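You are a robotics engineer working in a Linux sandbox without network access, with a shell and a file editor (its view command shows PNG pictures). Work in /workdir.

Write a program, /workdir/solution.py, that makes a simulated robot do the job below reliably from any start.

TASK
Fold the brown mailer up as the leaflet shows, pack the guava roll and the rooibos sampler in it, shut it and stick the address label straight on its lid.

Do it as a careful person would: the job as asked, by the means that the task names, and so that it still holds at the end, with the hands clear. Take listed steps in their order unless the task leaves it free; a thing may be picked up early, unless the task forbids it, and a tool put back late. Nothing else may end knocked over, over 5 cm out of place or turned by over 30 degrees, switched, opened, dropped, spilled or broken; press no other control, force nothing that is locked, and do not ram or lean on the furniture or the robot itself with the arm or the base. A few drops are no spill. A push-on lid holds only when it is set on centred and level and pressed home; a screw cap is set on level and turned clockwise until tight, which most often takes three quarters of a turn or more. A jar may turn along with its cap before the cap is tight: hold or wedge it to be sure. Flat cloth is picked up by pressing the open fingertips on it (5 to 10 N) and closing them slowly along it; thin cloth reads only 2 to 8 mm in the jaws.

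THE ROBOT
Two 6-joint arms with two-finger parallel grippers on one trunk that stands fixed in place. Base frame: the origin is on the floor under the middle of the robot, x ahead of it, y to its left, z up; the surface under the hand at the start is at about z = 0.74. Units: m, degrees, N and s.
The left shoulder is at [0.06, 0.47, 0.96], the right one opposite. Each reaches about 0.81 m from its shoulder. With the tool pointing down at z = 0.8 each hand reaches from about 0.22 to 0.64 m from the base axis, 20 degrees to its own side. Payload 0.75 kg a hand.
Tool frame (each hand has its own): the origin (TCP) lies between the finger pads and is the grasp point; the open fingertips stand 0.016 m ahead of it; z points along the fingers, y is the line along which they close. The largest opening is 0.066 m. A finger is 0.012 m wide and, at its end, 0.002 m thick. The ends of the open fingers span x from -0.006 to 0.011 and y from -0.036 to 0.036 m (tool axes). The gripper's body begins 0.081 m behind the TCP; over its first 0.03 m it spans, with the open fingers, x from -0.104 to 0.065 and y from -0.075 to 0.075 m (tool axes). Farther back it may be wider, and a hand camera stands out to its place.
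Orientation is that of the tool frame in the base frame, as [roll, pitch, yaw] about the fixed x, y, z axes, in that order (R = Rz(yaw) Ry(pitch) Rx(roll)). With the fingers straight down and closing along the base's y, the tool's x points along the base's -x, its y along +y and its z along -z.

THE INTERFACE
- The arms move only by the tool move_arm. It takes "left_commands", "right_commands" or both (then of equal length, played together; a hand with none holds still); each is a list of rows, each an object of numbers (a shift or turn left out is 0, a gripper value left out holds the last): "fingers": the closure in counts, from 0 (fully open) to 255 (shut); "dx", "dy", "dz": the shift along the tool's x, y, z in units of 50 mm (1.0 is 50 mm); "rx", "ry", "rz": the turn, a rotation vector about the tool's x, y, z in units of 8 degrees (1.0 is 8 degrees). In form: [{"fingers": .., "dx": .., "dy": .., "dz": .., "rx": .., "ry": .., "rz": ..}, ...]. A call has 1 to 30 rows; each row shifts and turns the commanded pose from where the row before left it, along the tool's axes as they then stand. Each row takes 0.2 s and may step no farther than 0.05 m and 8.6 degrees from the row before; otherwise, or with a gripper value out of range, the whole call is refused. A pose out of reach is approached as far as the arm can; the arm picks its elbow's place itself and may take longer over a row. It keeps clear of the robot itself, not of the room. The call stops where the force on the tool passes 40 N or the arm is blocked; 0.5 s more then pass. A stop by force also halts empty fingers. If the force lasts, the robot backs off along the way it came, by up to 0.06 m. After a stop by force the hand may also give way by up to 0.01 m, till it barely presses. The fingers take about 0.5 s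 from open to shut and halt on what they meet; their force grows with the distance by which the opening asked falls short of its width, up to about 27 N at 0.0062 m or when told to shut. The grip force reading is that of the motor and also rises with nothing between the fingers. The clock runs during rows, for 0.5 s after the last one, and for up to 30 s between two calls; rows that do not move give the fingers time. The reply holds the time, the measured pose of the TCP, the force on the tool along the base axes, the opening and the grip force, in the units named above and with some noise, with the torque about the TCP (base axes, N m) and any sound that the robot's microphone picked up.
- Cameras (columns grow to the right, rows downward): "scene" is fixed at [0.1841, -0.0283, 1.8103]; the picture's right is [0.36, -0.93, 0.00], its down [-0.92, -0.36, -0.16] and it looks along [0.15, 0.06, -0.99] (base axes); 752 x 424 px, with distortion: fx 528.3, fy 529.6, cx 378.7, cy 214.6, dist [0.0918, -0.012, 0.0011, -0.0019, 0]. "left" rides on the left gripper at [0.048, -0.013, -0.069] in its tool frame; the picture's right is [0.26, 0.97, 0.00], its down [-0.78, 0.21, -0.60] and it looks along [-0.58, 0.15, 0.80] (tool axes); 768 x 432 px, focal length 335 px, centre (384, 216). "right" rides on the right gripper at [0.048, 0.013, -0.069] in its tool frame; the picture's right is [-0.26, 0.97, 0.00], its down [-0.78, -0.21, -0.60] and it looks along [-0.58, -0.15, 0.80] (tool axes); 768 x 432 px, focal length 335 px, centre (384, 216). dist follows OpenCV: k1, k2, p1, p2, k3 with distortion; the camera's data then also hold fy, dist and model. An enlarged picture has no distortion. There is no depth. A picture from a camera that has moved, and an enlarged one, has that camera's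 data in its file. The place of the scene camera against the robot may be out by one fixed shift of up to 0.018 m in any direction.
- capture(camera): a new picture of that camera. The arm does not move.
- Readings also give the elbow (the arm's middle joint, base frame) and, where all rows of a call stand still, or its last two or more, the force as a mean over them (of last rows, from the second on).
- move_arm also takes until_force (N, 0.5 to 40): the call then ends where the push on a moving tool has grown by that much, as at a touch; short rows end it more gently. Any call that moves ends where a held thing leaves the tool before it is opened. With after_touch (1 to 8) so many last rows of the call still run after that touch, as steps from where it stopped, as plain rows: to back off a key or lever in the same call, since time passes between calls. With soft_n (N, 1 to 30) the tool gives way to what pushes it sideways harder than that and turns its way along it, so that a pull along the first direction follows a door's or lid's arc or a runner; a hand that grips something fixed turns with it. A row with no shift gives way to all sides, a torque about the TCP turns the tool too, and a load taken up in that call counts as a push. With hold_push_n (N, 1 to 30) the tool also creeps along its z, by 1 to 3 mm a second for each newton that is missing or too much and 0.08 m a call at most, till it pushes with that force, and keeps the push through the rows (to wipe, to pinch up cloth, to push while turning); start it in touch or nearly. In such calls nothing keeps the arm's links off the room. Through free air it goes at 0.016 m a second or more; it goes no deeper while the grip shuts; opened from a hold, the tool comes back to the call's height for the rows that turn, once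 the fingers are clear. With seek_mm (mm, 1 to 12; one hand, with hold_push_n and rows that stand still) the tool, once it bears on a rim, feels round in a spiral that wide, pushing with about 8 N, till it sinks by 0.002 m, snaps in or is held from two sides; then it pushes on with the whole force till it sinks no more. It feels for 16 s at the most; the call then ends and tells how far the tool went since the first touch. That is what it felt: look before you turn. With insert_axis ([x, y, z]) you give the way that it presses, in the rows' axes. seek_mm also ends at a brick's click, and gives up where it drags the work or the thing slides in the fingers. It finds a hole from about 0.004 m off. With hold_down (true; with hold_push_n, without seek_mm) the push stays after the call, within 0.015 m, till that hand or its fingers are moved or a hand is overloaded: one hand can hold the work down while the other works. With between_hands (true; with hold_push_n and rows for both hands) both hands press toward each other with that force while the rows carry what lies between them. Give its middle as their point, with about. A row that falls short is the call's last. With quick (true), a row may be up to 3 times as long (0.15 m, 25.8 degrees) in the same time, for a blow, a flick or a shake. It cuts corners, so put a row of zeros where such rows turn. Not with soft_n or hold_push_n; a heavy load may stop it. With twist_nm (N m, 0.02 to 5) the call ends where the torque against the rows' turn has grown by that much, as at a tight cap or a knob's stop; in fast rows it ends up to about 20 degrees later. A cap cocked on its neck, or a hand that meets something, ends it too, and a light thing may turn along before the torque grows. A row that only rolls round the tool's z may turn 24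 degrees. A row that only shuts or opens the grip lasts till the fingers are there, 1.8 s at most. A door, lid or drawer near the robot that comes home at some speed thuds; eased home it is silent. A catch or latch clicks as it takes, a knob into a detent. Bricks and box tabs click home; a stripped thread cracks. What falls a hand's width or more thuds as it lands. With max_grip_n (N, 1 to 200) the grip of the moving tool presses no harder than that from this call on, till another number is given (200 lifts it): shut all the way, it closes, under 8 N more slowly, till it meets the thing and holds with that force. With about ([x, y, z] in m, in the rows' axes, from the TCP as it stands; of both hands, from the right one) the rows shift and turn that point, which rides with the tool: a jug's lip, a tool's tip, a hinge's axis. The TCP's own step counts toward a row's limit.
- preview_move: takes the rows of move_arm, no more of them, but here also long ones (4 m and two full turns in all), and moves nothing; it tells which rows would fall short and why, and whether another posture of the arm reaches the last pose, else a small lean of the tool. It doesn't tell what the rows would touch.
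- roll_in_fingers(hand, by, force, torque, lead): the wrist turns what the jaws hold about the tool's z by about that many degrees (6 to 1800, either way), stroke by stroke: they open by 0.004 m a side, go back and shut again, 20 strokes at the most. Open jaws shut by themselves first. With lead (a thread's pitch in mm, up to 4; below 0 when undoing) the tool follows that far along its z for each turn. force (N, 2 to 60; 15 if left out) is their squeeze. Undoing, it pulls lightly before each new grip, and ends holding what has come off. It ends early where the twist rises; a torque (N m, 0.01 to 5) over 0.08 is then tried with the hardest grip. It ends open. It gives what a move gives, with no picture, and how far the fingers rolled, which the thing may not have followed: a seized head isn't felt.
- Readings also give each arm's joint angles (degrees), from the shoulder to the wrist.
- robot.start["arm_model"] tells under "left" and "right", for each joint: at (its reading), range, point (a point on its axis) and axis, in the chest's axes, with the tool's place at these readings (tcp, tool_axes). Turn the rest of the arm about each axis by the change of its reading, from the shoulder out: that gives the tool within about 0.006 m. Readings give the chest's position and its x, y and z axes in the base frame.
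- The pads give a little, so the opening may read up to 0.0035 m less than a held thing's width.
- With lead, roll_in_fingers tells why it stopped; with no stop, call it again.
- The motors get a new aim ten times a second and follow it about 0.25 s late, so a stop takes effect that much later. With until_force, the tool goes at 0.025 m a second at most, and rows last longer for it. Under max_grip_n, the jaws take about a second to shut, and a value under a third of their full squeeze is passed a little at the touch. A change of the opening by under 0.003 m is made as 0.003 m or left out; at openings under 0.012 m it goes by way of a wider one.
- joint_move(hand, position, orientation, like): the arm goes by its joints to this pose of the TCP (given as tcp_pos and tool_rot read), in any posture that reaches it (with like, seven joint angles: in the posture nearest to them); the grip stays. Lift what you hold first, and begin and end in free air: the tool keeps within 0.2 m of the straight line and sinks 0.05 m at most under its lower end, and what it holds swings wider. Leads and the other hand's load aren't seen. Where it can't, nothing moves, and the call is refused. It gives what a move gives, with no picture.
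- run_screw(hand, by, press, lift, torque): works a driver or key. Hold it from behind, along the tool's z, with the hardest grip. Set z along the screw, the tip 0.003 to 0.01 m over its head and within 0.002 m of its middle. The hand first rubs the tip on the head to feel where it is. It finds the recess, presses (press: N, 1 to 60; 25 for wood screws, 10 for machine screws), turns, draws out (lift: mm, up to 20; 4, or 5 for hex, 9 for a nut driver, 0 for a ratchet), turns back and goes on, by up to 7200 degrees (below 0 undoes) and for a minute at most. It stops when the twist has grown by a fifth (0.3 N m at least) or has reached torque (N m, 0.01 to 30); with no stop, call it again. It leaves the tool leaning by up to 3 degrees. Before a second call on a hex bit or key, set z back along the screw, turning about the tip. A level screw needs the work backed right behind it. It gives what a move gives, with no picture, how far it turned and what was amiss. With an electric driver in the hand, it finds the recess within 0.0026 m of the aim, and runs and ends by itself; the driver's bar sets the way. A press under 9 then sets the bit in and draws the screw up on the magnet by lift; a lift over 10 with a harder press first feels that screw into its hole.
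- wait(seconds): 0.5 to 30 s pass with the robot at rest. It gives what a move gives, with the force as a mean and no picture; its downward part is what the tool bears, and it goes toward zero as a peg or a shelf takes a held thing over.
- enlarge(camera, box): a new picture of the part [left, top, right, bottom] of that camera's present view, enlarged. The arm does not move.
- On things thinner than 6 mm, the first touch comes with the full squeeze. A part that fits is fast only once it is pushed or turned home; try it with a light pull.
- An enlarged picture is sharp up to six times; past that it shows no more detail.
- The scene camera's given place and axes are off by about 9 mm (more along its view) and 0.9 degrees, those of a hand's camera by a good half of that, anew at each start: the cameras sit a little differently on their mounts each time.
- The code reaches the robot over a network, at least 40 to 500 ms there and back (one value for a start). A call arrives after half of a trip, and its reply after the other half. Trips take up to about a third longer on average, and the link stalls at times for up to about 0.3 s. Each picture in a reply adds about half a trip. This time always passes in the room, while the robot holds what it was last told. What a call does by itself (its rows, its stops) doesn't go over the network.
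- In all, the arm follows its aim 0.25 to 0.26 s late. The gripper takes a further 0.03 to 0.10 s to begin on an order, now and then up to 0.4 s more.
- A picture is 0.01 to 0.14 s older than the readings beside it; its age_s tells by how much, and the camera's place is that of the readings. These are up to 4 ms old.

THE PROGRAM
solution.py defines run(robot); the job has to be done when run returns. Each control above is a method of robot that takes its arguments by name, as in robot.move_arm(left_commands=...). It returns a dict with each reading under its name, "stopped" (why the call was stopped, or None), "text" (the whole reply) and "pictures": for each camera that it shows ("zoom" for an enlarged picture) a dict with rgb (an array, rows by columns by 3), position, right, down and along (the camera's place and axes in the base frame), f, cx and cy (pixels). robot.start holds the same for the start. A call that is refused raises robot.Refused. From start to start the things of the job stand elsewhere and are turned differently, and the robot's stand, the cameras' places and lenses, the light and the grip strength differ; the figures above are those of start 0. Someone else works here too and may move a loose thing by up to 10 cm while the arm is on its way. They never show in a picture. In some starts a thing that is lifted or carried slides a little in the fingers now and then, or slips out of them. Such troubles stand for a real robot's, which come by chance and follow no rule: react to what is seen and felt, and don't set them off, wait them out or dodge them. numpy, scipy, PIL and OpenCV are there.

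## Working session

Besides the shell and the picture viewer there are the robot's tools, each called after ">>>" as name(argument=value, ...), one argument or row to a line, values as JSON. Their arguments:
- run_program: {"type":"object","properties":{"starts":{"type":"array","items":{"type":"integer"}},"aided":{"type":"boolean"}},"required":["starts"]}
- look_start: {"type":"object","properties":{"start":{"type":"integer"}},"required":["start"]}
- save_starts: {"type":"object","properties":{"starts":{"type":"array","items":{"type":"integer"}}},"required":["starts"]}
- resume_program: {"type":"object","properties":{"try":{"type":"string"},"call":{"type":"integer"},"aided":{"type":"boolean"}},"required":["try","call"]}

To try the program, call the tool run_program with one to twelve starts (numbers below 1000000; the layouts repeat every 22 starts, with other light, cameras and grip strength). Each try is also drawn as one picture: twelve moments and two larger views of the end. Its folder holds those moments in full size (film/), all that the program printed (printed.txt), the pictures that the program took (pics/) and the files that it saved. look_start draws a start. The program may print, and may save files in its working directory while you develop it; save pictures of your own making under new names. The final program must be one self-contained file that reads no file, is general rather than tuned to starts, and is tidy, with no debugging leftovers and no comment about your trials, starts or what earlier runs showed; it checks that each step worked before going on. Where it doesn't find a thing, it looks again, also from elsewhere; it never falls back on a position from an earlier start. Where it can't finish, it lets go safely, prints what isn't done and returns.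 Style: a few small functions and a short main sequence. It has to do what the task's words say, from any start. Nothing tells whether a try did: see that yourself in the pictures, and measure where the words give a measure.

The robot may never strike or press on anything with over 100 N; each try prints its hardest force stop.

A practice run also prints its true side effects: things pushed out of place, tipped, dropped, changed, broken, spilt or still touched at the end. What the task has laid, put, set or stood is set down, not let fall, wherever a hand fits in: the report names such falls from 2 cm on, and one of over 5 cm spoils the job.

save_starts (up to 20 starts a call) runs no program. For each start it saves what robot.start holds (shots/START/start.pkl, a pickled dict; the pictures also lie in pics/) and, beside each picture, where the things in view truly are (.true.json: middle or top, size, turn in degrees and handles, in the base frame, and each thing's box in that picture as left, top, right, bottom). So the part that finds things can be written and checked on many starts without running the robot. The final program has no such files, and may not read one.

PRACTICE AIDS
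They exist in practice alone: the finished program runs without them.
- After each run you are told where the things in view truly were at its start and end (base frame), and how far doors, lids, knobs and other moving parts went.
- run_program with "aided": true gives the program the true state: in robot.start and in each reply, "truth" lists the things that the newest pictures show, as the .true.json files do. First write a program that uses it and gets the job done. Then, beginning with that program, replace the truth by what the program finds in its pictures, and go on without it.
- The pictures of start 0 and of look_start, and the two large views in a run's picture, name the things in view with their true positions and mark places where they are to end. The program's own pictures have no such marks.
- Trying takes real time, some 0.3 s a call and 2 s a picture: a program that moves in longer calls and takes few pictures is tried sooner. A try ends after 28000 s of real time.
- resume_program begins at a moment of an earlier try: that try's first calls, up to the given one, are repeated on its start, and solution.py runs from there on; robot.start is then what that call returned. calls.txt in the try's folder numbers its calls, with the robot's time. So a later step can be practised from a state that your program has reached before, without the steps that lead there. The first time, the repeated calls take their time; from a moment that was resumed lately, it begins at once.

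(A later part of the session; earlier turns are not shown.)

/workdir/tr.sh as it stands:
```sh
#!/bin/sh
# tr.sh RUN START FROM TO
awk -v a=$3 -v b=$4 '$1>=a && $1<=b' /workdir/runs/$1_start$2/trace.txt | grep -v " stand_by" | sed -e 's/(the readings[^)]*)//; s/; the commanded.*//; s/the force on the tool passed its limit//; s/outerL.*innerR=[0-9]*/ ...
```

```bash
cd /workdir; awk '$1>=798 && $1<=868' runs/082_start269/trace.txt | sed 's/^\([0-9]*\) \([a-z_]\{1,6\}\)[a-z_]*:[0-9]*/\1 \2/' | cut -c1-135; ./tr.sh 082 276 916 944 120
```

```text
798 pinch_ L(-50,65,138)e(-8,13,9)F(-23,-9,17)g2.2 B(-11,0,5,-0)t3 LG=-1 
798 !! Trying to fold the flap and the wings: the fingers do not have the wing folded against the lid
800 let_go L(-50,65,138)e(-8,13,9)F(-23,-9,17)g2.2 B(-11,0,5,-0)t3 
802 let_go L(-50,65,137)e(-7,13,8)F(-20,-6,13)g27.2 B(-11,0,5,-0)t3 
804 let_go L(-114,49,139)e(2,-2,-2)F(4,9,-8)g27.2 B(-20,-5,2,-1) LG=7 LWT=86 
807 stand_ L(-253,-27,159)e(2,-4,-1)F(5,10,-1)g66.0 B(-22,-11,2,1) LG=14 
809 let_go R(38,47,130)e(-4,-5,2)F(6,-9,4)g5.4 B(-22,-11,2,1) 
811 let_go R(38,46,130)e(-5,-6,1)F(3,-3,0)g30.4 B(-24,-7,1,2) RG=136 
813 let_go R(114,49,143)e(-3,-3,1)F(-6,10,-8)g30.4 B(-24,-7,1,3) RG=104 
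816 stand_ R(253,-17,163)e(-2,-1,3)F(-8,10,0)g66.0 B(-24,-7,1,3) 
818 let_go L(-253,-27,159)e(1,-3,-1)F(5,10,-1)g66.0 B(-24,-7,1,3) 
820 stand_ L(-253,-27,159)e(1,-3,-1)F(5,10,-1)g66.0 B(-24,-7,1,3) 
822 let_go R(254,-17,163)e(-2,-1,3)F(-8,10,-0)g66.0 B(-24,-7,1,3) 
824 stand_ R(254,-17,163)e(-2,-1,3)F(-7,11,-1)g66.0 B(-24,-7,1,3) 
827 fold_l LOOK [ 3.1  1.6 -0.3] 0.9 wallb=89 lid=-1 wingL=16 wallf=90 outerL=89 innerL=108 outerR=89 innerR=110 flap=86 | LG=14 LWT=86
830 hold_l L(-163,59,126)e(2,-1,-2)F(-3,-8,4)g34.0 B(-3,-2,1,1) 
832 hold_l L(-47,56,127)e(2,-1,-1)F(-4,-8,5)g28.0 B(-3,-2,1,1) 
834 hold_l L(-46,57,128)e(3,0,-0)F(-6,-8,6)g2.0 B(-3,-2,1,-0) LG=6 
836 hold_l L(-46,56,128)e(3,-0,-0)F(-4,-9,5)g2.0 B(-3,-2,2,1) 
839 hold_l LOOK [ 3.1  1.9 -0.1] 0.88 wallb=88 lid=2 wingL=16 wallf=90 outerL=89 innerL=108 outerR=88 innerR=110 flap=85 | LG=6 LWT=86 
842 fold_l R(152,93,130)e(-2,-1,1)F(6,-14,2)g40.0 B(-3,-2,1,0) 
844 pinch_ R(111,93,129)e(-1,-2,0)F(8,-13,3)g40.0 B(-3,-2,1,0) 
846 pinch_ R(46,56,131)e(4,4,3)F(18,-11,8)g6.1 B(-10,0,2,-2) RG=172 
848 fold_l L(-49,61,128)e(-1,3,-1)F(-10,-8,8)g28.1 B(-12,-1,1,-2) 
850 fold_l L(-142,92,126)e(3,-1,-3)F(-2,-12,3)g40.3 B(-17,-2,1,-4) 
852 pinch_ L(-112,95,127)e(1,-0,-2)F(-5,-11,2)g40.3 B(-17,-2,2,-4) 
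854 pinch_ L(-47,55,128)e(-5,3,-1)F(-17,-9,8)g7.7 B(-8,-1,2,1) LG=172 
856 fold_l L(-47,5,93)e(-4,8,1)F(-11,3,8)g7.9 R(46,4,96)e(4,7,4)F(11,4,6)g6.2 B(-9,7,1,1) Lid=56 
857 fold_l B(-9,7,1,1) 
859 fold_l L(-46,27,118)e(-4,6,-1)F(-10,-2,-3)g7.9 R(46,28,121)e(4,7,3)F(11,-2,-2)g6.4 B(-8,5,1,1) Lid=27 
861 fold_l L(-148,7,111)e(2,-3,-1)F(5,7,-9)g66.0 R(148,7,113)e(-2,-2,1)F(-8,8,-7)g66.0 B(-9,6,1,1) LG=104 RG=104 
863 stand_ L(-253,-21,159)e(3,-4,-1)F(1,2,-6)g66.0 R(253,-25,161)e(-2,-2,1)F(-0,-1,-7)g66.0 B(-9,6,1,1) 
863 ## 13 shut the lid t=982 box (350,44,-89)
866 shut_l LOOK [ 2.9  0.4 -0.3] 0.98 wallb=89 lid=27 wingL=100 wallf=90 outerL=90 innerL=110 outerR=88 innerR=112 flap=81 wingR=101 | 
868 shut_l R(115,17,164)e(0,-1,0)F(10,-15,-1)g66.0 B(-3,-0,1,1) 
916 shut_l:1507 LOOK [-2.3 -4.2 -0.2] 0.99 wallb=89 lid=28 wingL=98 wallf=89  flap=81 wingR=102 | LG=104 LWT=86 LbE=90 L
918 shut_l:1508 R(118,19,163)e(3,1,-2)F(8,-12,1)g65.7 B(2,4,1,0) 
920 shut_l:1509 R(19,8,139)e(4,0,5)F(-12,13,-1)g65.7 B(2,4,1,0) 
922 guide:772 R(16,-1,126)e(1,2,-2)F(-14,14,-2)g65.7 B(2,4,1,0) Lid=36 
924 guide:772 R(14,-15,109)e(-1,2,1)F(-13,10,-3)g63.2 B(1,3,1,0) Lid=48 Tuck=90 
926 guide:772 R(10,-16,100)e(-5,-2,2)F(-11,7,-2)g48.0 B(-1,2,1,0) Lid=54 Tuck=116 
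928 guide:772 R(8,-13,102)e(-7,-2,8)F(-11,6,1)g40.0 B(-3,10,1,-1) 
930 guide:772 R(9,-17,89)e(-6,-1,6)F(-10,6,1)g39.7 B(-3,12,1,-1) Lid=64 
932 guide:772 R(10,-22,73)e(0,0,0)F(-1,0,-0)g40.0 B(-2,13,1,-1) Lid=77 Tuck=110  STOP stopped in row 3 (right hand): the
934 guide:772 R(12,-19,72)e(-3,-0,1)F(-11,2,-3)g39.4 B(-1,17,1,0) Tuck=107 
936 guide:772 R(13,-30,81)e(-2,4,8)F(9,-7,5)g66.0 B(1,9,1,-1) Lid=72 Tuck=102 
938 guide:772 R(13,-32,76)e(-2,4,8)F(11,-7,6)g66.0 B(1,9,1,-2) Lid=78 Tuck=99 
940 guide:772 R(11,-32,73)e(-4,4,12)F(2,1,12)g65.7 B(0,9,1,-2) 
942 shut_l:1514 R(12,-32,72)e(-3,4,11)F(-2,1,18)g66.0 B(0,9,1,-2) Lid=81 
944 shut_l:1516 R(14,-35,114)e(-1,1,3)F(1,-1,-7)g66.0 B(4,4,1,-3) Lid=49 Tuck=86 
```

```bash
cd /workdir && ls && wc -l src/*.py && cat stub.py && cat src/z_main.py
```

```text
__pycache__
an1.py
an2.py
build.py
cal21.pkl
calib1.py
calib2.py
calib3.py
check.py
ck
d.sh
dev.py
dev2.py
devh.py
dry.py
dry2.py
ed.py
exp_wing.py
lab.py
model.py
mont.py
old
ops.py
opt.py
pics
plot.py
runs
shots
sol.py
solution.py
solution_backup.py
src
start0
stub.py
summ.py
tr.sh
v
  145 src/a_geometry.py
  208 src/b_arms.py
   59 src/c_mailer.py
  224 src/d_seeing.py
   57 src/e_calibration.py
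  232 src/f_bench.py
  371 src/g_folding.py
  224 src/h_packing.py
  113 src/i_label.py
   50 src/z_main.py
 1683 total
import sys; sys.path.insert(0,'/workdir')
from dev2 import *
run=runner()
# ---------------------------------------------------------------- the job

def make_room(b):
    """Finds the loose things, and lays a pack aside where it is in the way of the folding."""
    b.find(LABEL)
    for thing in (GUAVA, ROOIBOS):
        if folding_clearance(thing, b.find(thing)) < 3:
            lay_aside(b, thing)


STEPS = [
    ("find the mailer", Bench.survey, FIRST_SURVEY),
    ("find the other things and make room", make_room),
    ("lay the mailer square", square_up),
    ("measure the mailer", Bench.survey, SECOND_SURVEY),
    ("raise the back wall", raise_back_wall),
    ("raise the front wall", raise_front_wall),
    ("fold the left side", fold_side, LEFT),
    ("make room on the right", shift, SIDE_STAGE[RIGHT]),
    ("fold the right side", fold_side, RIGHT),
    ("set the tray between the hands", shift, PACKING_STAGE),
    ("pack the guava roll", pack, GUAVA, 9, 3, 19),
    ("pack the rooibos sampler", pack, ROOIBOS, 16, 20, 23),
    ("fold the flap and the wings", fold_lid_edges),
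    ("shut the lid", shut_lid),
    ("stick the label on", stick_label),
]


def attempt(b, what, step, *details):
    """Tries a step up to four times, with the hands drawn clear after each failure."""
    for _ in range(4):
        try:
            step(b, *details)
            return True
        except (Trouble, b.robot.Refused) as trouble:
            print(f"Trying to {what}: {trouble}")
        for side in SIDES * 2:
            with suppress(Trouble, b.robot.Refused):
                b.let_go(side)
    return False


def run(robot):
    bench = Bench(robot)
    for done, step in enumerate(STEPS):
        if not attempt(bench, *step):
            print("Not done:", "; ".join(what for what, *_ in STEPS[done:]))
            return
    print("The mailer is folded, packed, shut and labelled.")
```

```bash
cd /workdir && cat src/b_arms.py src/f_bench.py
```

```text
# ---------------------------------------------------------------- arms

OPEN = 66.0
BODY_FRONT = 190  # x of the edge of the plate that the arms stand on
JOINT_RANGE = np.array([[-173, -102, 20, -173, -103, -173], [173, 68, 176, 173, 124, 173]])
STIFFNESS = vec(160, 250, 350, 68, 50, 10) * 1000 * np.pi / 180  # N mm a degree


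class Arm:
    """Kinematics of one arm, and how its true pose differs from its readings."""

    def __init__(self, side):
        self.side = side
        self.name = "left" if side == LEFT else "right"
        self.shoulder = vec(60, -470 * side, 220)
        self.joint_errors = np.zeros((3, 6))
        self.base = np.eye(4)
        self.mount = self.told_mount = self.tip_rays = None
        self.command = self.goal = None
        self.sense = np.zeros(6)
        self.gap = OPEN

    def chain(self, q):
        """A point on each joint, the joints' axes, and the TCP's pose."""
        R = spin(Z * self.side * q[0])
        axes = [Z * self.side, R[:, 1], R[:, 1]]
        R = R @ spin(Y * q[1])
        elbow = self.shoulder + R @ vec(59.55, 0, 300)
        R = R @ spin(Y * (q[2] - 90)) @ spin(X * self.side * q[3])
        wrist = elbow + R[:, 0] * 300
        axes += [R[:, 0] * self.side, R[:, 1]]
        R = R @ spin(Y * q[4]) @ spin(X * self.side * q[5])
        axes.append(R[:, 0] * self.side)
        tcp = pose(wrist + R[:, 0] * 199.7, R @ spin(Y * 90))
        return np.array([self.shoulder] * 2 + [elbow] * 2 + [wrist] * 2), np.array(axes), tcp

    def solve(self, T):
        """Joint angles, elbow up, for a pose of the TCP."""
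        upper, crank = np.hypot(300, 59.55), np.arctan2(59.55, 300)
        w = T[:3, 3] - T[:3, 2] * 199.7 - self.shoulder
        span = min(np.linalg.norm(w), upper + 299.9)
        azimuth, rise = np.arctan2(w[1], w[0]), np.arcsin(w[2] / span)
        first = rise + np.arccos((upper ** 2 + span ** 2 - 300 ** 2) / (2 * upper * span))
        second = rise - np.arccos((300 ** 2 + span ** 2 - upper ** 2) / (600 * span))
        out = heading(np.degrees(azimuth))
        forearm, across = out * np.cos(second) + Z * np.sin(second), np.cross(Z, out)
        z, y = T[:3, 2], T[:3, 1]
        bend_axis = unit(np.cross(forearm, z))
        q = np.degrees([azimuth, np.pi / 2 - first - crank, first - second + crank,
                        np.arctan2(z @ across, -z @ np.cross(forearm, across)), np.arccos(z @ forearm),
                        np.arctan2(np.cross(bend_axis, y) @ z, bend_axis @ y)])
        return q * [self.side, 1, 1, self.side, 1, self.side]

    def reading_errors(self, q):
        return np.sum(self.joint_errors * [np.ones(6), sin(2 * q), cos(2 * q)], 0)

    def readings_at(self, T):
        q = self.solve(inverse(self.base) @ T)
        return q - self.reading_errors(q - self.joint_errors[0])

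    def joints_for(self, T):
        """The readings at which the TCP truly has this pose; at arm's length the hand leans back to get there."""
        tip = carry(T, TIP)
        axis = unit(np.cross(self.shoulder + 200 * Z - tip, T[:3, 2]))
        for lean in np.arange(0, 25, 0.2):
            q = self.readings_at(turned_about(tip, axis * lean) @ T)
            if q[1] < 65 and q[2] > 37:
                break
        if np.any(q < JOINT_RANGE[0]) or np.any(q > JOINT_RANGE[1]):
            raise Trouble(f"a pose is out of the {self.name} arm's reach")
        return q

    def true_pose(self, q):
        return self.base @ self.chain(q + self.reading_errors(q))[2]

    def weight_torques(self, q):
        points, axes, tcp = self.chain(q)
        shoulder, elbow, wrist = points[::2]
        masses = [(0.79, (shoulder + elbow) / 2), (0.32, elbow + 0.35 * (wrist - elbow)),
                  (0.41, elbow + 0.83 * (wrist - elbow)), (0.115, wrist + 47 * tcp[:3, 2]),
                  (0.6, wrist + 110 * tcp[:3, 2] - 25 * tcp[:3, 0])]
        return [sum(np.cross(c - points[j], -Z * 0.00981 * m) @ axes[j] for m, c in masses[j - 1:]) for j in (1, 3)]

    def command_for(self, q, before, push):
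        """The pose to command so that, despite friction and sag, the joints get to q and exert the push."""
        self.sense = np.clip(self.sense + (q - before) / 0.15, -1, 1)
        lead = np.zeros(6)
        if push is not None:
            points, axes, tcp = self.chain(q)
            lead = np.cross(axes, tcp[:3, 3] + 15 * tcp[:3, 2] - points) @ push / STIFFNESS
            if push[2]:
                self.sense = vec(0, np.sign(lead[1]), 0, 0, 0, 0)
        shoulder, roll = self.weight_torques(q)
        lead += vec(0, 0.72 - 0.18 * shoulder, -0.23 * (self.side == RIGHT), 1.5 * roll, 0, 0)
        lead += vec(0.18, 0.47 + 0.095 * shoulder, 0.47, 0.2, 0.28, 0.2) * self.sense
        return self.chain(q + lead)[2]


def row_between(A, B):
    step = inverse(A) @ B
    values = np.r_[step[:3, 3] / 50, spin_of(step[:3, :3]) / 8]
    return dict(zip(("dx", "dy", "dz", "rx", "ry", "rz"), map(float, values)))


def counts(gap):
    return int(round(np.clip(255 * (1 - gap / OPEN), 0, 255)))


class Rig:
    """Both arms, moved along true poses of their TCPs."""

    def __init__(self, robot):
        self.robot = robot
        self.reply = robot.start
        self.clicks = 0
        self.arms = {side: Arm(side) for side in (LEFT, RIGHT)}
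        for side in self.arms:
            self.rebase(side)

    def read(self, side, what):
        return np.array(self.reply[f"{self.arms[side].name}_{what}"])

    def read_pose(self, side):
        R = Rotation.from_euler("xyz", self.read(side, "tool_rot"), degrees=True).as_matrix()
        return pose(self.read(side, "tcp_pos") * 1000 - TABLE, R)

    def joints(self, side):
        return self.read(side, "joint angles")[[0, 1, 3, 4, 5, 6]]

    def where(self, side):
        arm, q = self.arms[side], self.joints(side)
        return pose(self.read_pose(side)[:3, 3] - arm.chain(q)[2][:3, 3]) @ arm.true_pose(q)

    def opening(self, side):
        return 1000 * float(self.read(side, "opening"))

    def rebase(self, side):
        self.arms[side].command, self.arms[side].goal = self.read_pose(side), self.where(side)

    def track(self, ways, stride, swing):
        """Cuts each hand's waypoints (pose, or pose and gap) into equally many short steps."""
        tracks = {side: [(self.arms[side].goal, self.arms[side].gap)] for side in ways}
        for i in range(max(map(len, ways.values()))):
            legs = {}
            for side, way in ways.items():
                end = way[min(i, len(way) - 1)]
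                legs[side] = tracks[side][-1] + (end if isinstance(end, tuple) else (end, tracks[side][-1][1]))
            n = max(steps_between(A, B, stride, swing) for A, _, B, _ in legs.values())
            for side, (A, a, B, b) in legs.items():
                tracks[side] += [(between(A, B, k / n), a + (b - a) * k / n) for k in range(1, n + 1)]
        return tracks

    def move(self, ways, stride=30, swing=7, push=None, rest=0, **options):
        """Moves the hands named in ways through their waypoints; push is a force to exert, or one for each hand."""
        tracks = self.track(ways, stride, swing)
        pushes = push if isinstance(push, dict) else dict.fromkeys(ways, push)
        joints = {side: [self.arms[side].joints_for(T) for T, _ in tracks[side]] for side in ways}
        if any(np.abs(np.diff(q, axis=0)).max() > 60 for q in joints.values()):
            raise Trouble("a wrist would have to swing round on the way")
        rows = {side: [] for side in ways}
        for i in range(1, len(next(iter(tracks.values())))):
            aims = {side: self.arms[side].command_for(joints[side][i], joints[side][i - 1], pushes[side]) for side in ways}
            n = max(steps_between(self.arms[side].command, aims[side], 49, 8.5) for side in ways)
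            for side in ways:
                arm = self.arms[side]
                poses = [between(arm.command, aims[side], k / n) for k in range(n + 1)]
                rows[side] += [row_between(A, B) for A, B in zip(poses, poses[1:])]
                rows[side][-n]["fingers"] = counts(tracks[side][i][1])
                arm.command, (arm.goal, arm.gap) = aims[side], tracks[side][i]
        self.play({side: rows[side] + [{}] * rest for side in ways}, **options)

    def swing(self, ends):
        """Takes hands to these poses through free air, with each joint turning evenly."""
        ways = {}
        for side, end in ends.items():
            arm = self.arms[side]
            T, gap = end if isinstance(end, tuple) else (end, arm.gap)
            ways[side] = arm.joints_for(arm.goal), arm.joints_for(T), gap
        n = int(max(np.max(np.abs(b - a) / [4, 4, 4, 6, 6, 7]) for a, b, _ in ways.values())) + 1
        self.move({side: [(self.arms[side].true_pose(q), gap) for q in np.linspace(a, b, n + 1)[1:]]
                   for side, (a, b, gap) in ways.items()}, stride=60, swing=12)
        for side in ends:
            self.settle(side, 4.5)

    def settle(self, side, tolerance=0):
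        """Notes, in free air, how far the hand has come to rest off its goal, so that later moves make up for it."""
        arm = self.arms[side]
        aim = arm.true_pose(arm.joints_for(arm.goal))
        miss = apart(aim, self.where(side))
        if miss > tolerance:
            arm.command = between(aim, self.where(side), max(0.7, 1 - 3 / miss)) @ inverse(aim) @ arm.command

    def play(self, rows, **options):
        for k in range(0, len(next(iter(rows.values()))), 30):
            batch = {self.arms[side].name + "_commands": rows[side][k:k + 30] for side in rows}
            self.reply = self.robot.move_arm(**batch, **options)
            self.clicks += "click" in self.reply["text"]
            if self.reply["stopped"]:
                for side in rows:
                    self.rebase(side)
                raise (Slip if "left the tool" in self.reply["stopped"] else Trouble)(self.reply["stopped"])

    def jaws(self, side, gap, **options):
        self.arms[side].gap = gap
        self.play({side: [{"fingers": counts(gap)}]}, **options)

    def wait(self, seconds):
        self.reply = self.robot.wait(seconds=seconds)
# ---------------------------------------------------------------- the bench

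def inward(side, azimuth, tilt):
    """Level jaws leaning in from one side of the mailer; a positive azimuth points toward its back."""
    return level_jaws(90 + side * (90 - azimuth), tilt)


def stance(side, u, v, w, azimuth, tilt, roll):
    return tip_at((side * u, v, w), inward(side, azimuth, tilt) @ spin(Z * side * roll))


AHEAD = flat_pose(330, 0, -90)
PARKED = (500, -60, 270, 70, 0, 0)
STANDBY = (255, -20, 160, 10, 10, 0)
LOOKOUTS = [(400, -90, 270, 55, 0, 0), (480, 20, 250, 0, 0, 0), (300, -60, 230, 100, 0, 0), (200, -20, 230, 30, 0, 0)]
FIRST_SURVEY = [(150, 40, 190, 0, 0, 0), (30, -40, 120, 0, 15, -90), (30, 60, 110, 2, 35, 90),
                (110, 80, 175, 0, 72, 180), (170, -10, 100, 20, 10, 0)]
SECOND_SURVEY = [(170, 120, 110, -15, 20, 0), (90, 130, 130, 0, 0, 68), (110, 120, 170, 0, 68, 170),
                 (50, 10, 140, 60, 35, 180), (60, 30, 90, 10, 10, -80), (200, 40, 70, 5, 25, 0)]


def table_half(side):
    return AHEAD @ pose((side * 260, 80, 0))


def clearance(points, at, room):
    """How far the points stay out of some rectangles (u, u, v, v) round a mailer at that pose."""
    u, v, _ = carry(inverse(at), points).T
    return min(np.max([u0 - u, u - u1, v0 - v, v - v1], 0).min() for u0, u1, v0, v1 in room)


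class Thing:
    """A loose thing: the hand on whose side it lies, its parts (looks, solids) and the turns it may have."""

    def __init__(self, name, side, parts, turns):
        self.name, self.side, self.parts, self.turns = name, side, parts, turns
        self.size = np.ptp(self.rim(np.eye(4)), 0)[:2]

    def rim(self, at):
        """Points round its footprint."""
        T, outline, _ = self.parts[-1][1][0]
        points = np.linspace(outline, np.roll(outline, 1, 0), 8).reshape(-1, 2)
        return carry(at @ T, np.c_[points, np.zeros(len(points))])


class Bench(Rig):
    """The arms and what is known of the things before them. Poses are in the mailer's frame unless one is given."""

    def __init__(self, robot):
        super().__init__(robot)
        self.cameras = {name: View(picture, np.ones(3, np.float32)) for name, picture in robot.start["pictures"].items()}
        self.scene = self.cameras["scene"]
        for side, arm in self.arms.items():
            arm.mount = arm.told_mount = inverse(self.read_pose(side)) @ self.cameras[arm.name].pose
        self.box = AHEAD
        self.angles = {}
        self.places = {}
        self.sightings, self.blanks = [], []
        self.feeder_leeway = 50

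    def go(self, ways, frame=None, **options):
        ways = {side: way if isinstance(way, list) else [way] for side, way in ways.items()}
        self.move({side: [self.in_world(end, frame) for end in way] for side, way in ways.items()}, **options)

    def guide(self, ways, **options):
        """Like go, for jaws that are astride something which may lose touch with them."""
        for ends in zip(*ways.values()):
            for _ in range(3):
                with suppress(Slip):
                    self.go(dict(zip(ways, ends)), **options)
                    break

    def fly(self, ends, frame=None):
        self.swing({side: self.in_world(end, frame) for side, end in ends.items()})

    def in_world(self, end, frame):
        return moved(self.box if frame is None else frame, end)

    def press(self, side, point, R, force, gap=0):
        """Sets the fingertips gently on a point and leaves them pressing there; returns the push that this takes."""
        at, push = tip_at(point + Z, R), 0 * Z
        self.go({side: [(pose(11 * Z - 35 * R[:, 2]) @ at, gap), pose(8 * Z) @ at]})
        self.settle(side, 3)
        self.go({side: at}, stride=3)
        for _ in range(5):
            lacking = force - self.read(side, "wrist_force")[2]
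            if abs(lacking) < 3 and push.any():
                break
            push = push - Z * min(lacking, 12)
            self.go({side: at}, push=push)
        return push

    def rub_up(self, side, before, beyond, rising, inward):
        """Slides a finger pad along the table into a flap's edge and, pushing on, lifts that edge by friction."""
        self.go({side: pose(10 * Z) @ before}, rest=1)
        self.settle(side)
        self.go({side: pose(-2 * Z) @ before}, stride=4)
        self.go({side: pose(-2 * Z) @ beyond}, stride=6)
        off = carry(inverse(self.box) @ self.where(side), TIP) - carry(rising[0], TIP)
        self.go({side: [pose(off * (X + Y)) @ T for T in rising[1:]]}, stride=5, push=8 * self.box[:3, :3] @ inward)

    def land(self, side, T):
        """Lowers a hand slowly to this pose in the world."""
        self.move({side: [pose(19 * Z) @ T]}, stride=20, rest=1)
        self.settle(side)
        self.move({side: [T]}, stride=5)

    def lift(self, side, height):
        self.move({side: [pose(Z * height) @ self.arms[side].goal]})

    def expect_grip(self, side, least, most, what):
        if not least < self.opening(side) < most:
            raise Trouble(f"the fingers do not have {what}")

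    def stand_by(self, *sides):
        self.fly({side: (stance(side, *STANDBY), OPEN) for side in sides}, flat_pose(*self.box[:2, 3], -90))

    def let_go(self, side):
        """Eases off, frees whatever the hand holds and draws it back along its fingers."""
        arm = self.arms[side]
        self.move({side: [arm.goal]})
        if arm.gap < self.opening(side) - 1:
            self.jaws(side, min(OPEN, self.opening(side) + 25), max_grip_n=200)
        if carry(arm.goal, TIP)[2] < 150:
            self.move({side: [arm.goal @ pose(-75 * Z)]}, stride=15)
        self.stand_by(side)

    def hand_view(self, side):
        arm = self.arms[side]
        view = View(self.robot.capture(camera=arm.name)["pictures"][arm.name], self.cameras[arm.name].gain)
        view.pose = self.where(side) @ arm.mount
        return view

    def scene_view(self, at, length, width):
        """The scene camera's picture of so much of the table round `at`."""
        corners = self.scene.project(carry(at, vec(length, width, 200) / 2 * list(product((-1, 1), (-1, 1), (0, 1)))))
        size = vec(*self.scene.rgb.shape[1::-1])
        low = np.clip(corners.min(0), 0, size - 60)
        box = [int(edge) for edge in (*low, *np.clip(corners.max(0), low + 60, size))]
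        view = View(self.robot.enlarge(camera="scene", box=box)["pictures"]["zoom"], self.scene.gain)
        view.pose = self.scene.pose
        return view

    def spot_blank(self):
        view = self.scene_view(AHEAD @ pose(95 * Y), 720, 560)
        balance([view])
        at = search([view], [(card_looks, BLANK)], AHEAD, (150, 250), range(-70, 71, 4), 10)
        at, seen = refine([view], card_looks, BLANK, at)
        if seen < 0.15:
            raise Trouble("the mailer is not to be seen")
        return view, at

    def survey(self, stances):
        """Calibrates arms and cameras on the flat blank, by looking at it from several sides."""
        self.fly({side: (stance(side, *PARKED), OPEN) for side in SIDES}, AHEAD)
        _, self.box = self.spot_blank()
        shots = []
        for side in SIDES:
            for numbers in stances:
                self.fly({side: stance(side, *numbers)}, pose(Y * self.box[1, 3] / 3) @ AHEAD)
                shots.append((side, self.hand_view(side), self.arms[side].solve(self.read_pose(side))))
            balance([view for s, view, _ in shots if s == side])
            self.fly({side: stance(side, *PARKED)}, AHEAD)
        view, at = self.spot_blank()
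        if apart(at, self.box) > 5:
            raise Trouble("the mailer has been moved")
        self.calibrate(shots)
        self.scene.pose = self.box @ sight_camera([view], card_looks, BLANK, at, (15, 0.8))[0]

    def calibrate(self, shots):
        self.blanks.append(self.box)
        for rough in (True, True, False):
            fresh = []
            for side, view, q in shots:
                view.pose, guesses = self.arms[side].true_pose(q) @ self.arms[side].mount, [self.blanks[-1]]
                if rough and not self.sightings:
                    guesses.append(search([view], [(card_looks, BLANK)], guesses[0], (70, 70), range(-12, 13, 3), 7))
                reaches = (14, 10, 6, 4, 2) if rough else (5, 3, 2, 1.5)
                *sighting, seen = max((sight_blank(view, near, reaches=reaches) for near in guesses), key=itemgetter(2))
                if seen > (0.42 if rough else 0.15):
                    fresh.append((side, q, len(self.blanks) - 1, *sighting))
            self.blanks, misfits = adjust(self.arms, self.sightings + fresh, self.blanks)
            for side, arm in self.arms.items():
                arm.tip_rays = sight_fingers([view for s, view, _ in shots if s == side], arm.mount)
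                arm.goal = self.where(side)
        if np.sum(misfits[len(self.sightings):] < 5) < len(shots) - 2:
            raise Trouble("the cameras do not agree on the mailer")
        self.sightings += fresh
        self.box = self.blanks[-1]

    def look(self, states=()):
        """Updates the mailer's pose and the angles of its creases; states are ways in which some of them may stand."""
        views = [self.hand_view(side) for side in SIDES] + [self.scene_view(self.box @ pose(50 * Y), 560, 460)]
        fits = []
        for span, turns in ((0, [0]), (24, range(-6, 7, 3)), (140, range(-40, 41, 4))):
            near = search(views, [(card_looks, mailer_solids(self.angles))], self.box, (span, span), turns, 6)
            box, angles, seen = fit_mailer(views, near, self.angles, states)
            as_expected = apart(box, self.box) < 8
            fits.append((seen + 0.2 * as_expected, box, angles))
            if seen > 0.8 and (span or as_expected):
                break
        belief, box, angles = max(fits, key=itemgetter(0))
        if belief < 0.55:
            raise Trouble("the mailer is not to be made out")
        self.box, self.angles = box, angles

    def spot(self, thing, around, span, *more_views, least=0.45):
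        """Tells whether the thing is seen within span of that pose, and notes its place if so."""
        views = [self.hand_view(thing.side), *more_views]
        at, seen = refine(views, *thing.parts[0], search(views, thing.parts, around, span, thing.turns, 6))
        if seen > least:
            self.places[thing] = at
        return seen > least

    def find(self, thing):
        """Looks for a thing all over its hand's side of the table, from one place after another."""
        half = table_half(thing.side)
        for numbers in LOOKOUTS:
            self.fly({thing.side: (stance(thing.side, *numbers), OPEN)}, AHEAD)
            if self.spot(thing, half, (230, 350), self.scene_view(half, 760, 540)):
                return self.places[thing]
        raise Trouble(f"the {thing.name} is not to be seen")

    def clear_place(self, x, least, most, room):
        """A place for the mailer, at x and a y between the limits, where nothing lies in the room that it needs."""
        rims = np.vstack([thing.rim(at) for thing, at in self.places.items()])

        def merit(y):
            return min(clearance(rims, flat_pose(x, y, -90), room), 20) - abs(y - (least + most) / 2) / 20

        return flat_pose(x, max(range(least, most + 1, 5), key=merit), -90)
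```

```bash
cd /workdir && cat src/i_label.py && ./tr.sh 082 278 880 902 200
```

```text
# ---------------------------------------------------------------- the label

LABEL = Thing("address label", RIGHT, [(white_looks, block(60, 82, 75, 75.2)),
                                       (dark_looks, placed(pose(42 * Y), block(120, 118, 0, 75)))], range(-48, 49, 6))
DABBING = inward(LEFT, -10, 35)
LAID_LABEL = Thing("address label", LEFT, [(pale_looks, block(60, 82, 60.5, 60.7))], range(-32, 33, 4))


def label_plane(v, height, pitch=26):
    return pose((0, v, height), spin(-X * pitch))


def label_grip(v, height, gap, pitch=72, off=(0, 0, 0)):
    """Fingers pitched down toward the label's front end, the nearer one's tip at v; off is the label's slip in them."""
    fingers = tip_at((0, 0, 0), tool_axes(Y, X), gap, -Z)
    return label_plane(v, height, pitch) @ inverse(flat_pose(*off)) @ fingers, gap


def hanging_label(at, droop):
    """A label that is held by its front end, as strips each of which droops a little more."""
    strips = []
    for _ in range(4):
        strips += placed(at @ pose(-10.25 * Y), block(60, 20.5, 0, 0.2))
        at = at @ pose(R=spin(-X * droop)) @ pose(20.5 * Y)
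    return strips


def push_feeder_back(b):
    """Pushes the label's feeder a little farther off where the arm has no room between it and the robot."""
    at = b.places[LABEL]
    from_shoulder = np.linalg.norm((carry(at, -110 * Y) - b.arms[RIGHT].shoulder)[:2])
    by = min(max(BODY_FRONT + 50 - carry(at, -41 * Y)[0], 133 - from_shoulder), b.feeder_leeway)
    if by > 13:
        beside = at @ pose(-46 * X)
        b.fly({RIGHT: moved(pose(40 * X), label_grip(-25, 135, OPEN))}, beside)
        b.go({RIGHT: [label_grip(-25, height, OPEN, 75) for height in (95, 75)]}, beside, stride=10, rest=1)
        b.settle(RIGHT)
        b.feeder_leeway -= by
        push = [(-25, 62), (-17, 62), (-12, 65), (-7, 66), (by - 10, 66)]
        b.go({RIGHT: [label_grip(v, height, OPEN, 75) for v, height in push]}, beside, stride=2)
        b.go({RIGHT: [label_grip(by - 25, height, OPEN, 75) for height in (66, 135)]}, beside, stride=10)
        b.find(LABEL)


def peel_label(b):
    """Turns up the end of the label that overhangs its feeder, pinches it and peels the label off."""
    b.find(LABEL)
    push_feeder_back(b)
    at = b.places[LABEL]
    b.fly({RIGHT: moved(pose(40 * X), label_grip(-45, 135, OPEN))}, at)
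    if not b.spot(LABEL, at, (30, 30)):
        raise Trouble("the label has been moved")
    at = b.places[LABEL]
    b.go({RIGHT: [label_grip(-48, 95, 60), label_grip(-48, 75, 60)]}, at, stride=10, rest=1)
    b.settle(RIGHT)
    pinch = [(-48, 63, 60), (-36, 63, 60), (-31, 75, 50), (-27, 83, 30), (-26, 85, 0)]
    b.go({RIGHT: [label_grip(*numbers) for numbers in pinch]}, at, stride=3, rest=2)
    b.go({RIGHT: [label_grip(-18, 112, 0), label_grip(5, 160, 0)]}, at, stride=5)


def label_slip(b):
    """Holds the label over the lid and sees how it sits in the fingers: its shift and its turn."""
    b.go({RIGHT: label_grip(-20, 135, 0, 26)}, stride=15, rest=1)
    b.settle(RIGHT)
    for place in ((110, 25, 190), (135, 60, 170), (140, -20, 200)):
        b.fly({LEFT: stance(LEFT, *place, 0, 0, 0)})
        b.go({RIGHT: label_grip(-20, 125, 0, 26)}, stride=5, rest=2)
        held = b.where(RIGHT) @ inverse(label_grip(0, 0, 0, 0)[0])
        x, _, seen = fit([b.hand_view(LEFT), b.scene_view(b.box, 260, 200)], pale_looks,
                         lambda x: hanging_label(held @ flat_pose(*x[:3]), 5 + x[3]), (8, 8, 8, 4), 3)
        if seen > 0.5:
            return x[:3]
    raise Trouble("the fingers do not have the label")


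def dab(b, places):
    """Presses the label onto the lid at these places along it, and stays on the last."""
    for v in places:
        b.go({LEFT: [pose(10 * Z) @ inverse(b.box) @ b.arms[LEFT].goal, (tip_at((0, v, 70), DABBING), 0)]}, stride=15)
        b.go({LEFT: tip_at((0, v, 60), DABBING)}, stride=3, push=-5 * Z)


def lay_label(b):
    """Lays the label's far end on the lid and dabs it down before the fingers let go of the near end."""
    peel_label(b)
    off = label_slip(b)
    b.go({RIGHT: [label_grip(v, height, 0, 26, off) for v, height in ((-16, 92), (-19, 78), (-21, 66))]}, stride=3)
    b.places[LAID_LABEL] = b.box
    b.fly({LEFT: (tip_at((-40, 30, 110), DABBING), 0)})
    dab(b, (34, 23, 12))
    b.go({RIGHT: label_grip(-21, 66, 16, 26, off)}, rest=1)
    b.guide({RIGHT: [label_grip(-45, 70, 16, 26, off), label_grip(-62, 85, 16, 26, off)]}, stride=3)
    b.lift(RIGHT, 70)
    b.stand_by(RIGHT)
    b.look()


def stick_label(b):
    """Sticks the label on, with the lid held down so that the glue cannot lift it."""
    b.look()
    if LAID_LABEL not in b.places:
        lay_label(b)
    b.fly({RIGHT: (tip_at((110, -35, 120), inward(RIGHT, 0, 50)), 0)})
    b.press(RIGHT, (60, -35, 61), inward(RIGHT, 0, 50), 12)
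    dab(b, (2, -8, -18, -27, -36))
    for side in SIDES:
        b.let_go(side)
    expect_shut(b)
    del b.places[LAID_LABEL]
    if not b.spot(LAID_LABEL, b.box, (42, 30), b.scene_view(b.box, 260, 200), least=0.35):
        raise Trouble("the label is not on the lid")
    if abs(yaw_of(inverse(b.box) @ b.places[LAID_LABEL])) > 6:
        raise Trouble("the label is askew")
884 expect:1495 LOOK [-2.5  0.6  0.1] 0.99 wallb=90 lid=89 wingL=103 wallf=89  flap=87 wingR=105 | LG=103 LWT=83 LbE=90 LfE=90 LiW=96 LoW=90 RG=103 RWT=90 RfE=90 RiW=89 RoW=90
884 ## 14 stick the label on t=994 box (404,19,-91)
887 stick_:1620 LOOK [-1.9  0.6  0.1] 0.99 wallb=90 lid=86 wingL=103 wallf=89  flap=89 wingR=104 | LG=103 LWT=83 LbE=90 LfE=90 LiW=96 LoW=90 RG=103 RWT=90 RfE=90 RiW=89 RoW=90
889 find:919 R(421,-158,268)e(0,-1,-2)F(-3,7,1)g66.0 B(2,-1,1,-0) 
891 find:920 SPOT addre True (420,-435,-86) true (418,-438,75,-86,0)
893 peel_l:1570 R(491,12,145)e(-3,-1,0)F(0,2,5)g66.0 B(2,-1,1,-0) 
894 peel_l:1571 SPOT addre True (420,-436,-86) true (418,-438,75,-86,0)
896 peel_l:1574 R(454,3,83)e(-3,-1,-1)F(0,3,6)g60.0 B(2,-1,1,-0) 
898 peel_l:1577 R(456,17,81)e(0,0,0)F(0,2,2)g42.8 B(2,-1,1,-0)  STOP stopped in row 14 (right hand):  at 41 N 
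898 !! Trying to stick the label on: stopped in row 14 (right hand):  at 41 N 
900 let_go:823 L(-249,-35,159)e(-1,-1,-1)F(2,2,2)g66.0 B(2,-1,1,-0) 
```

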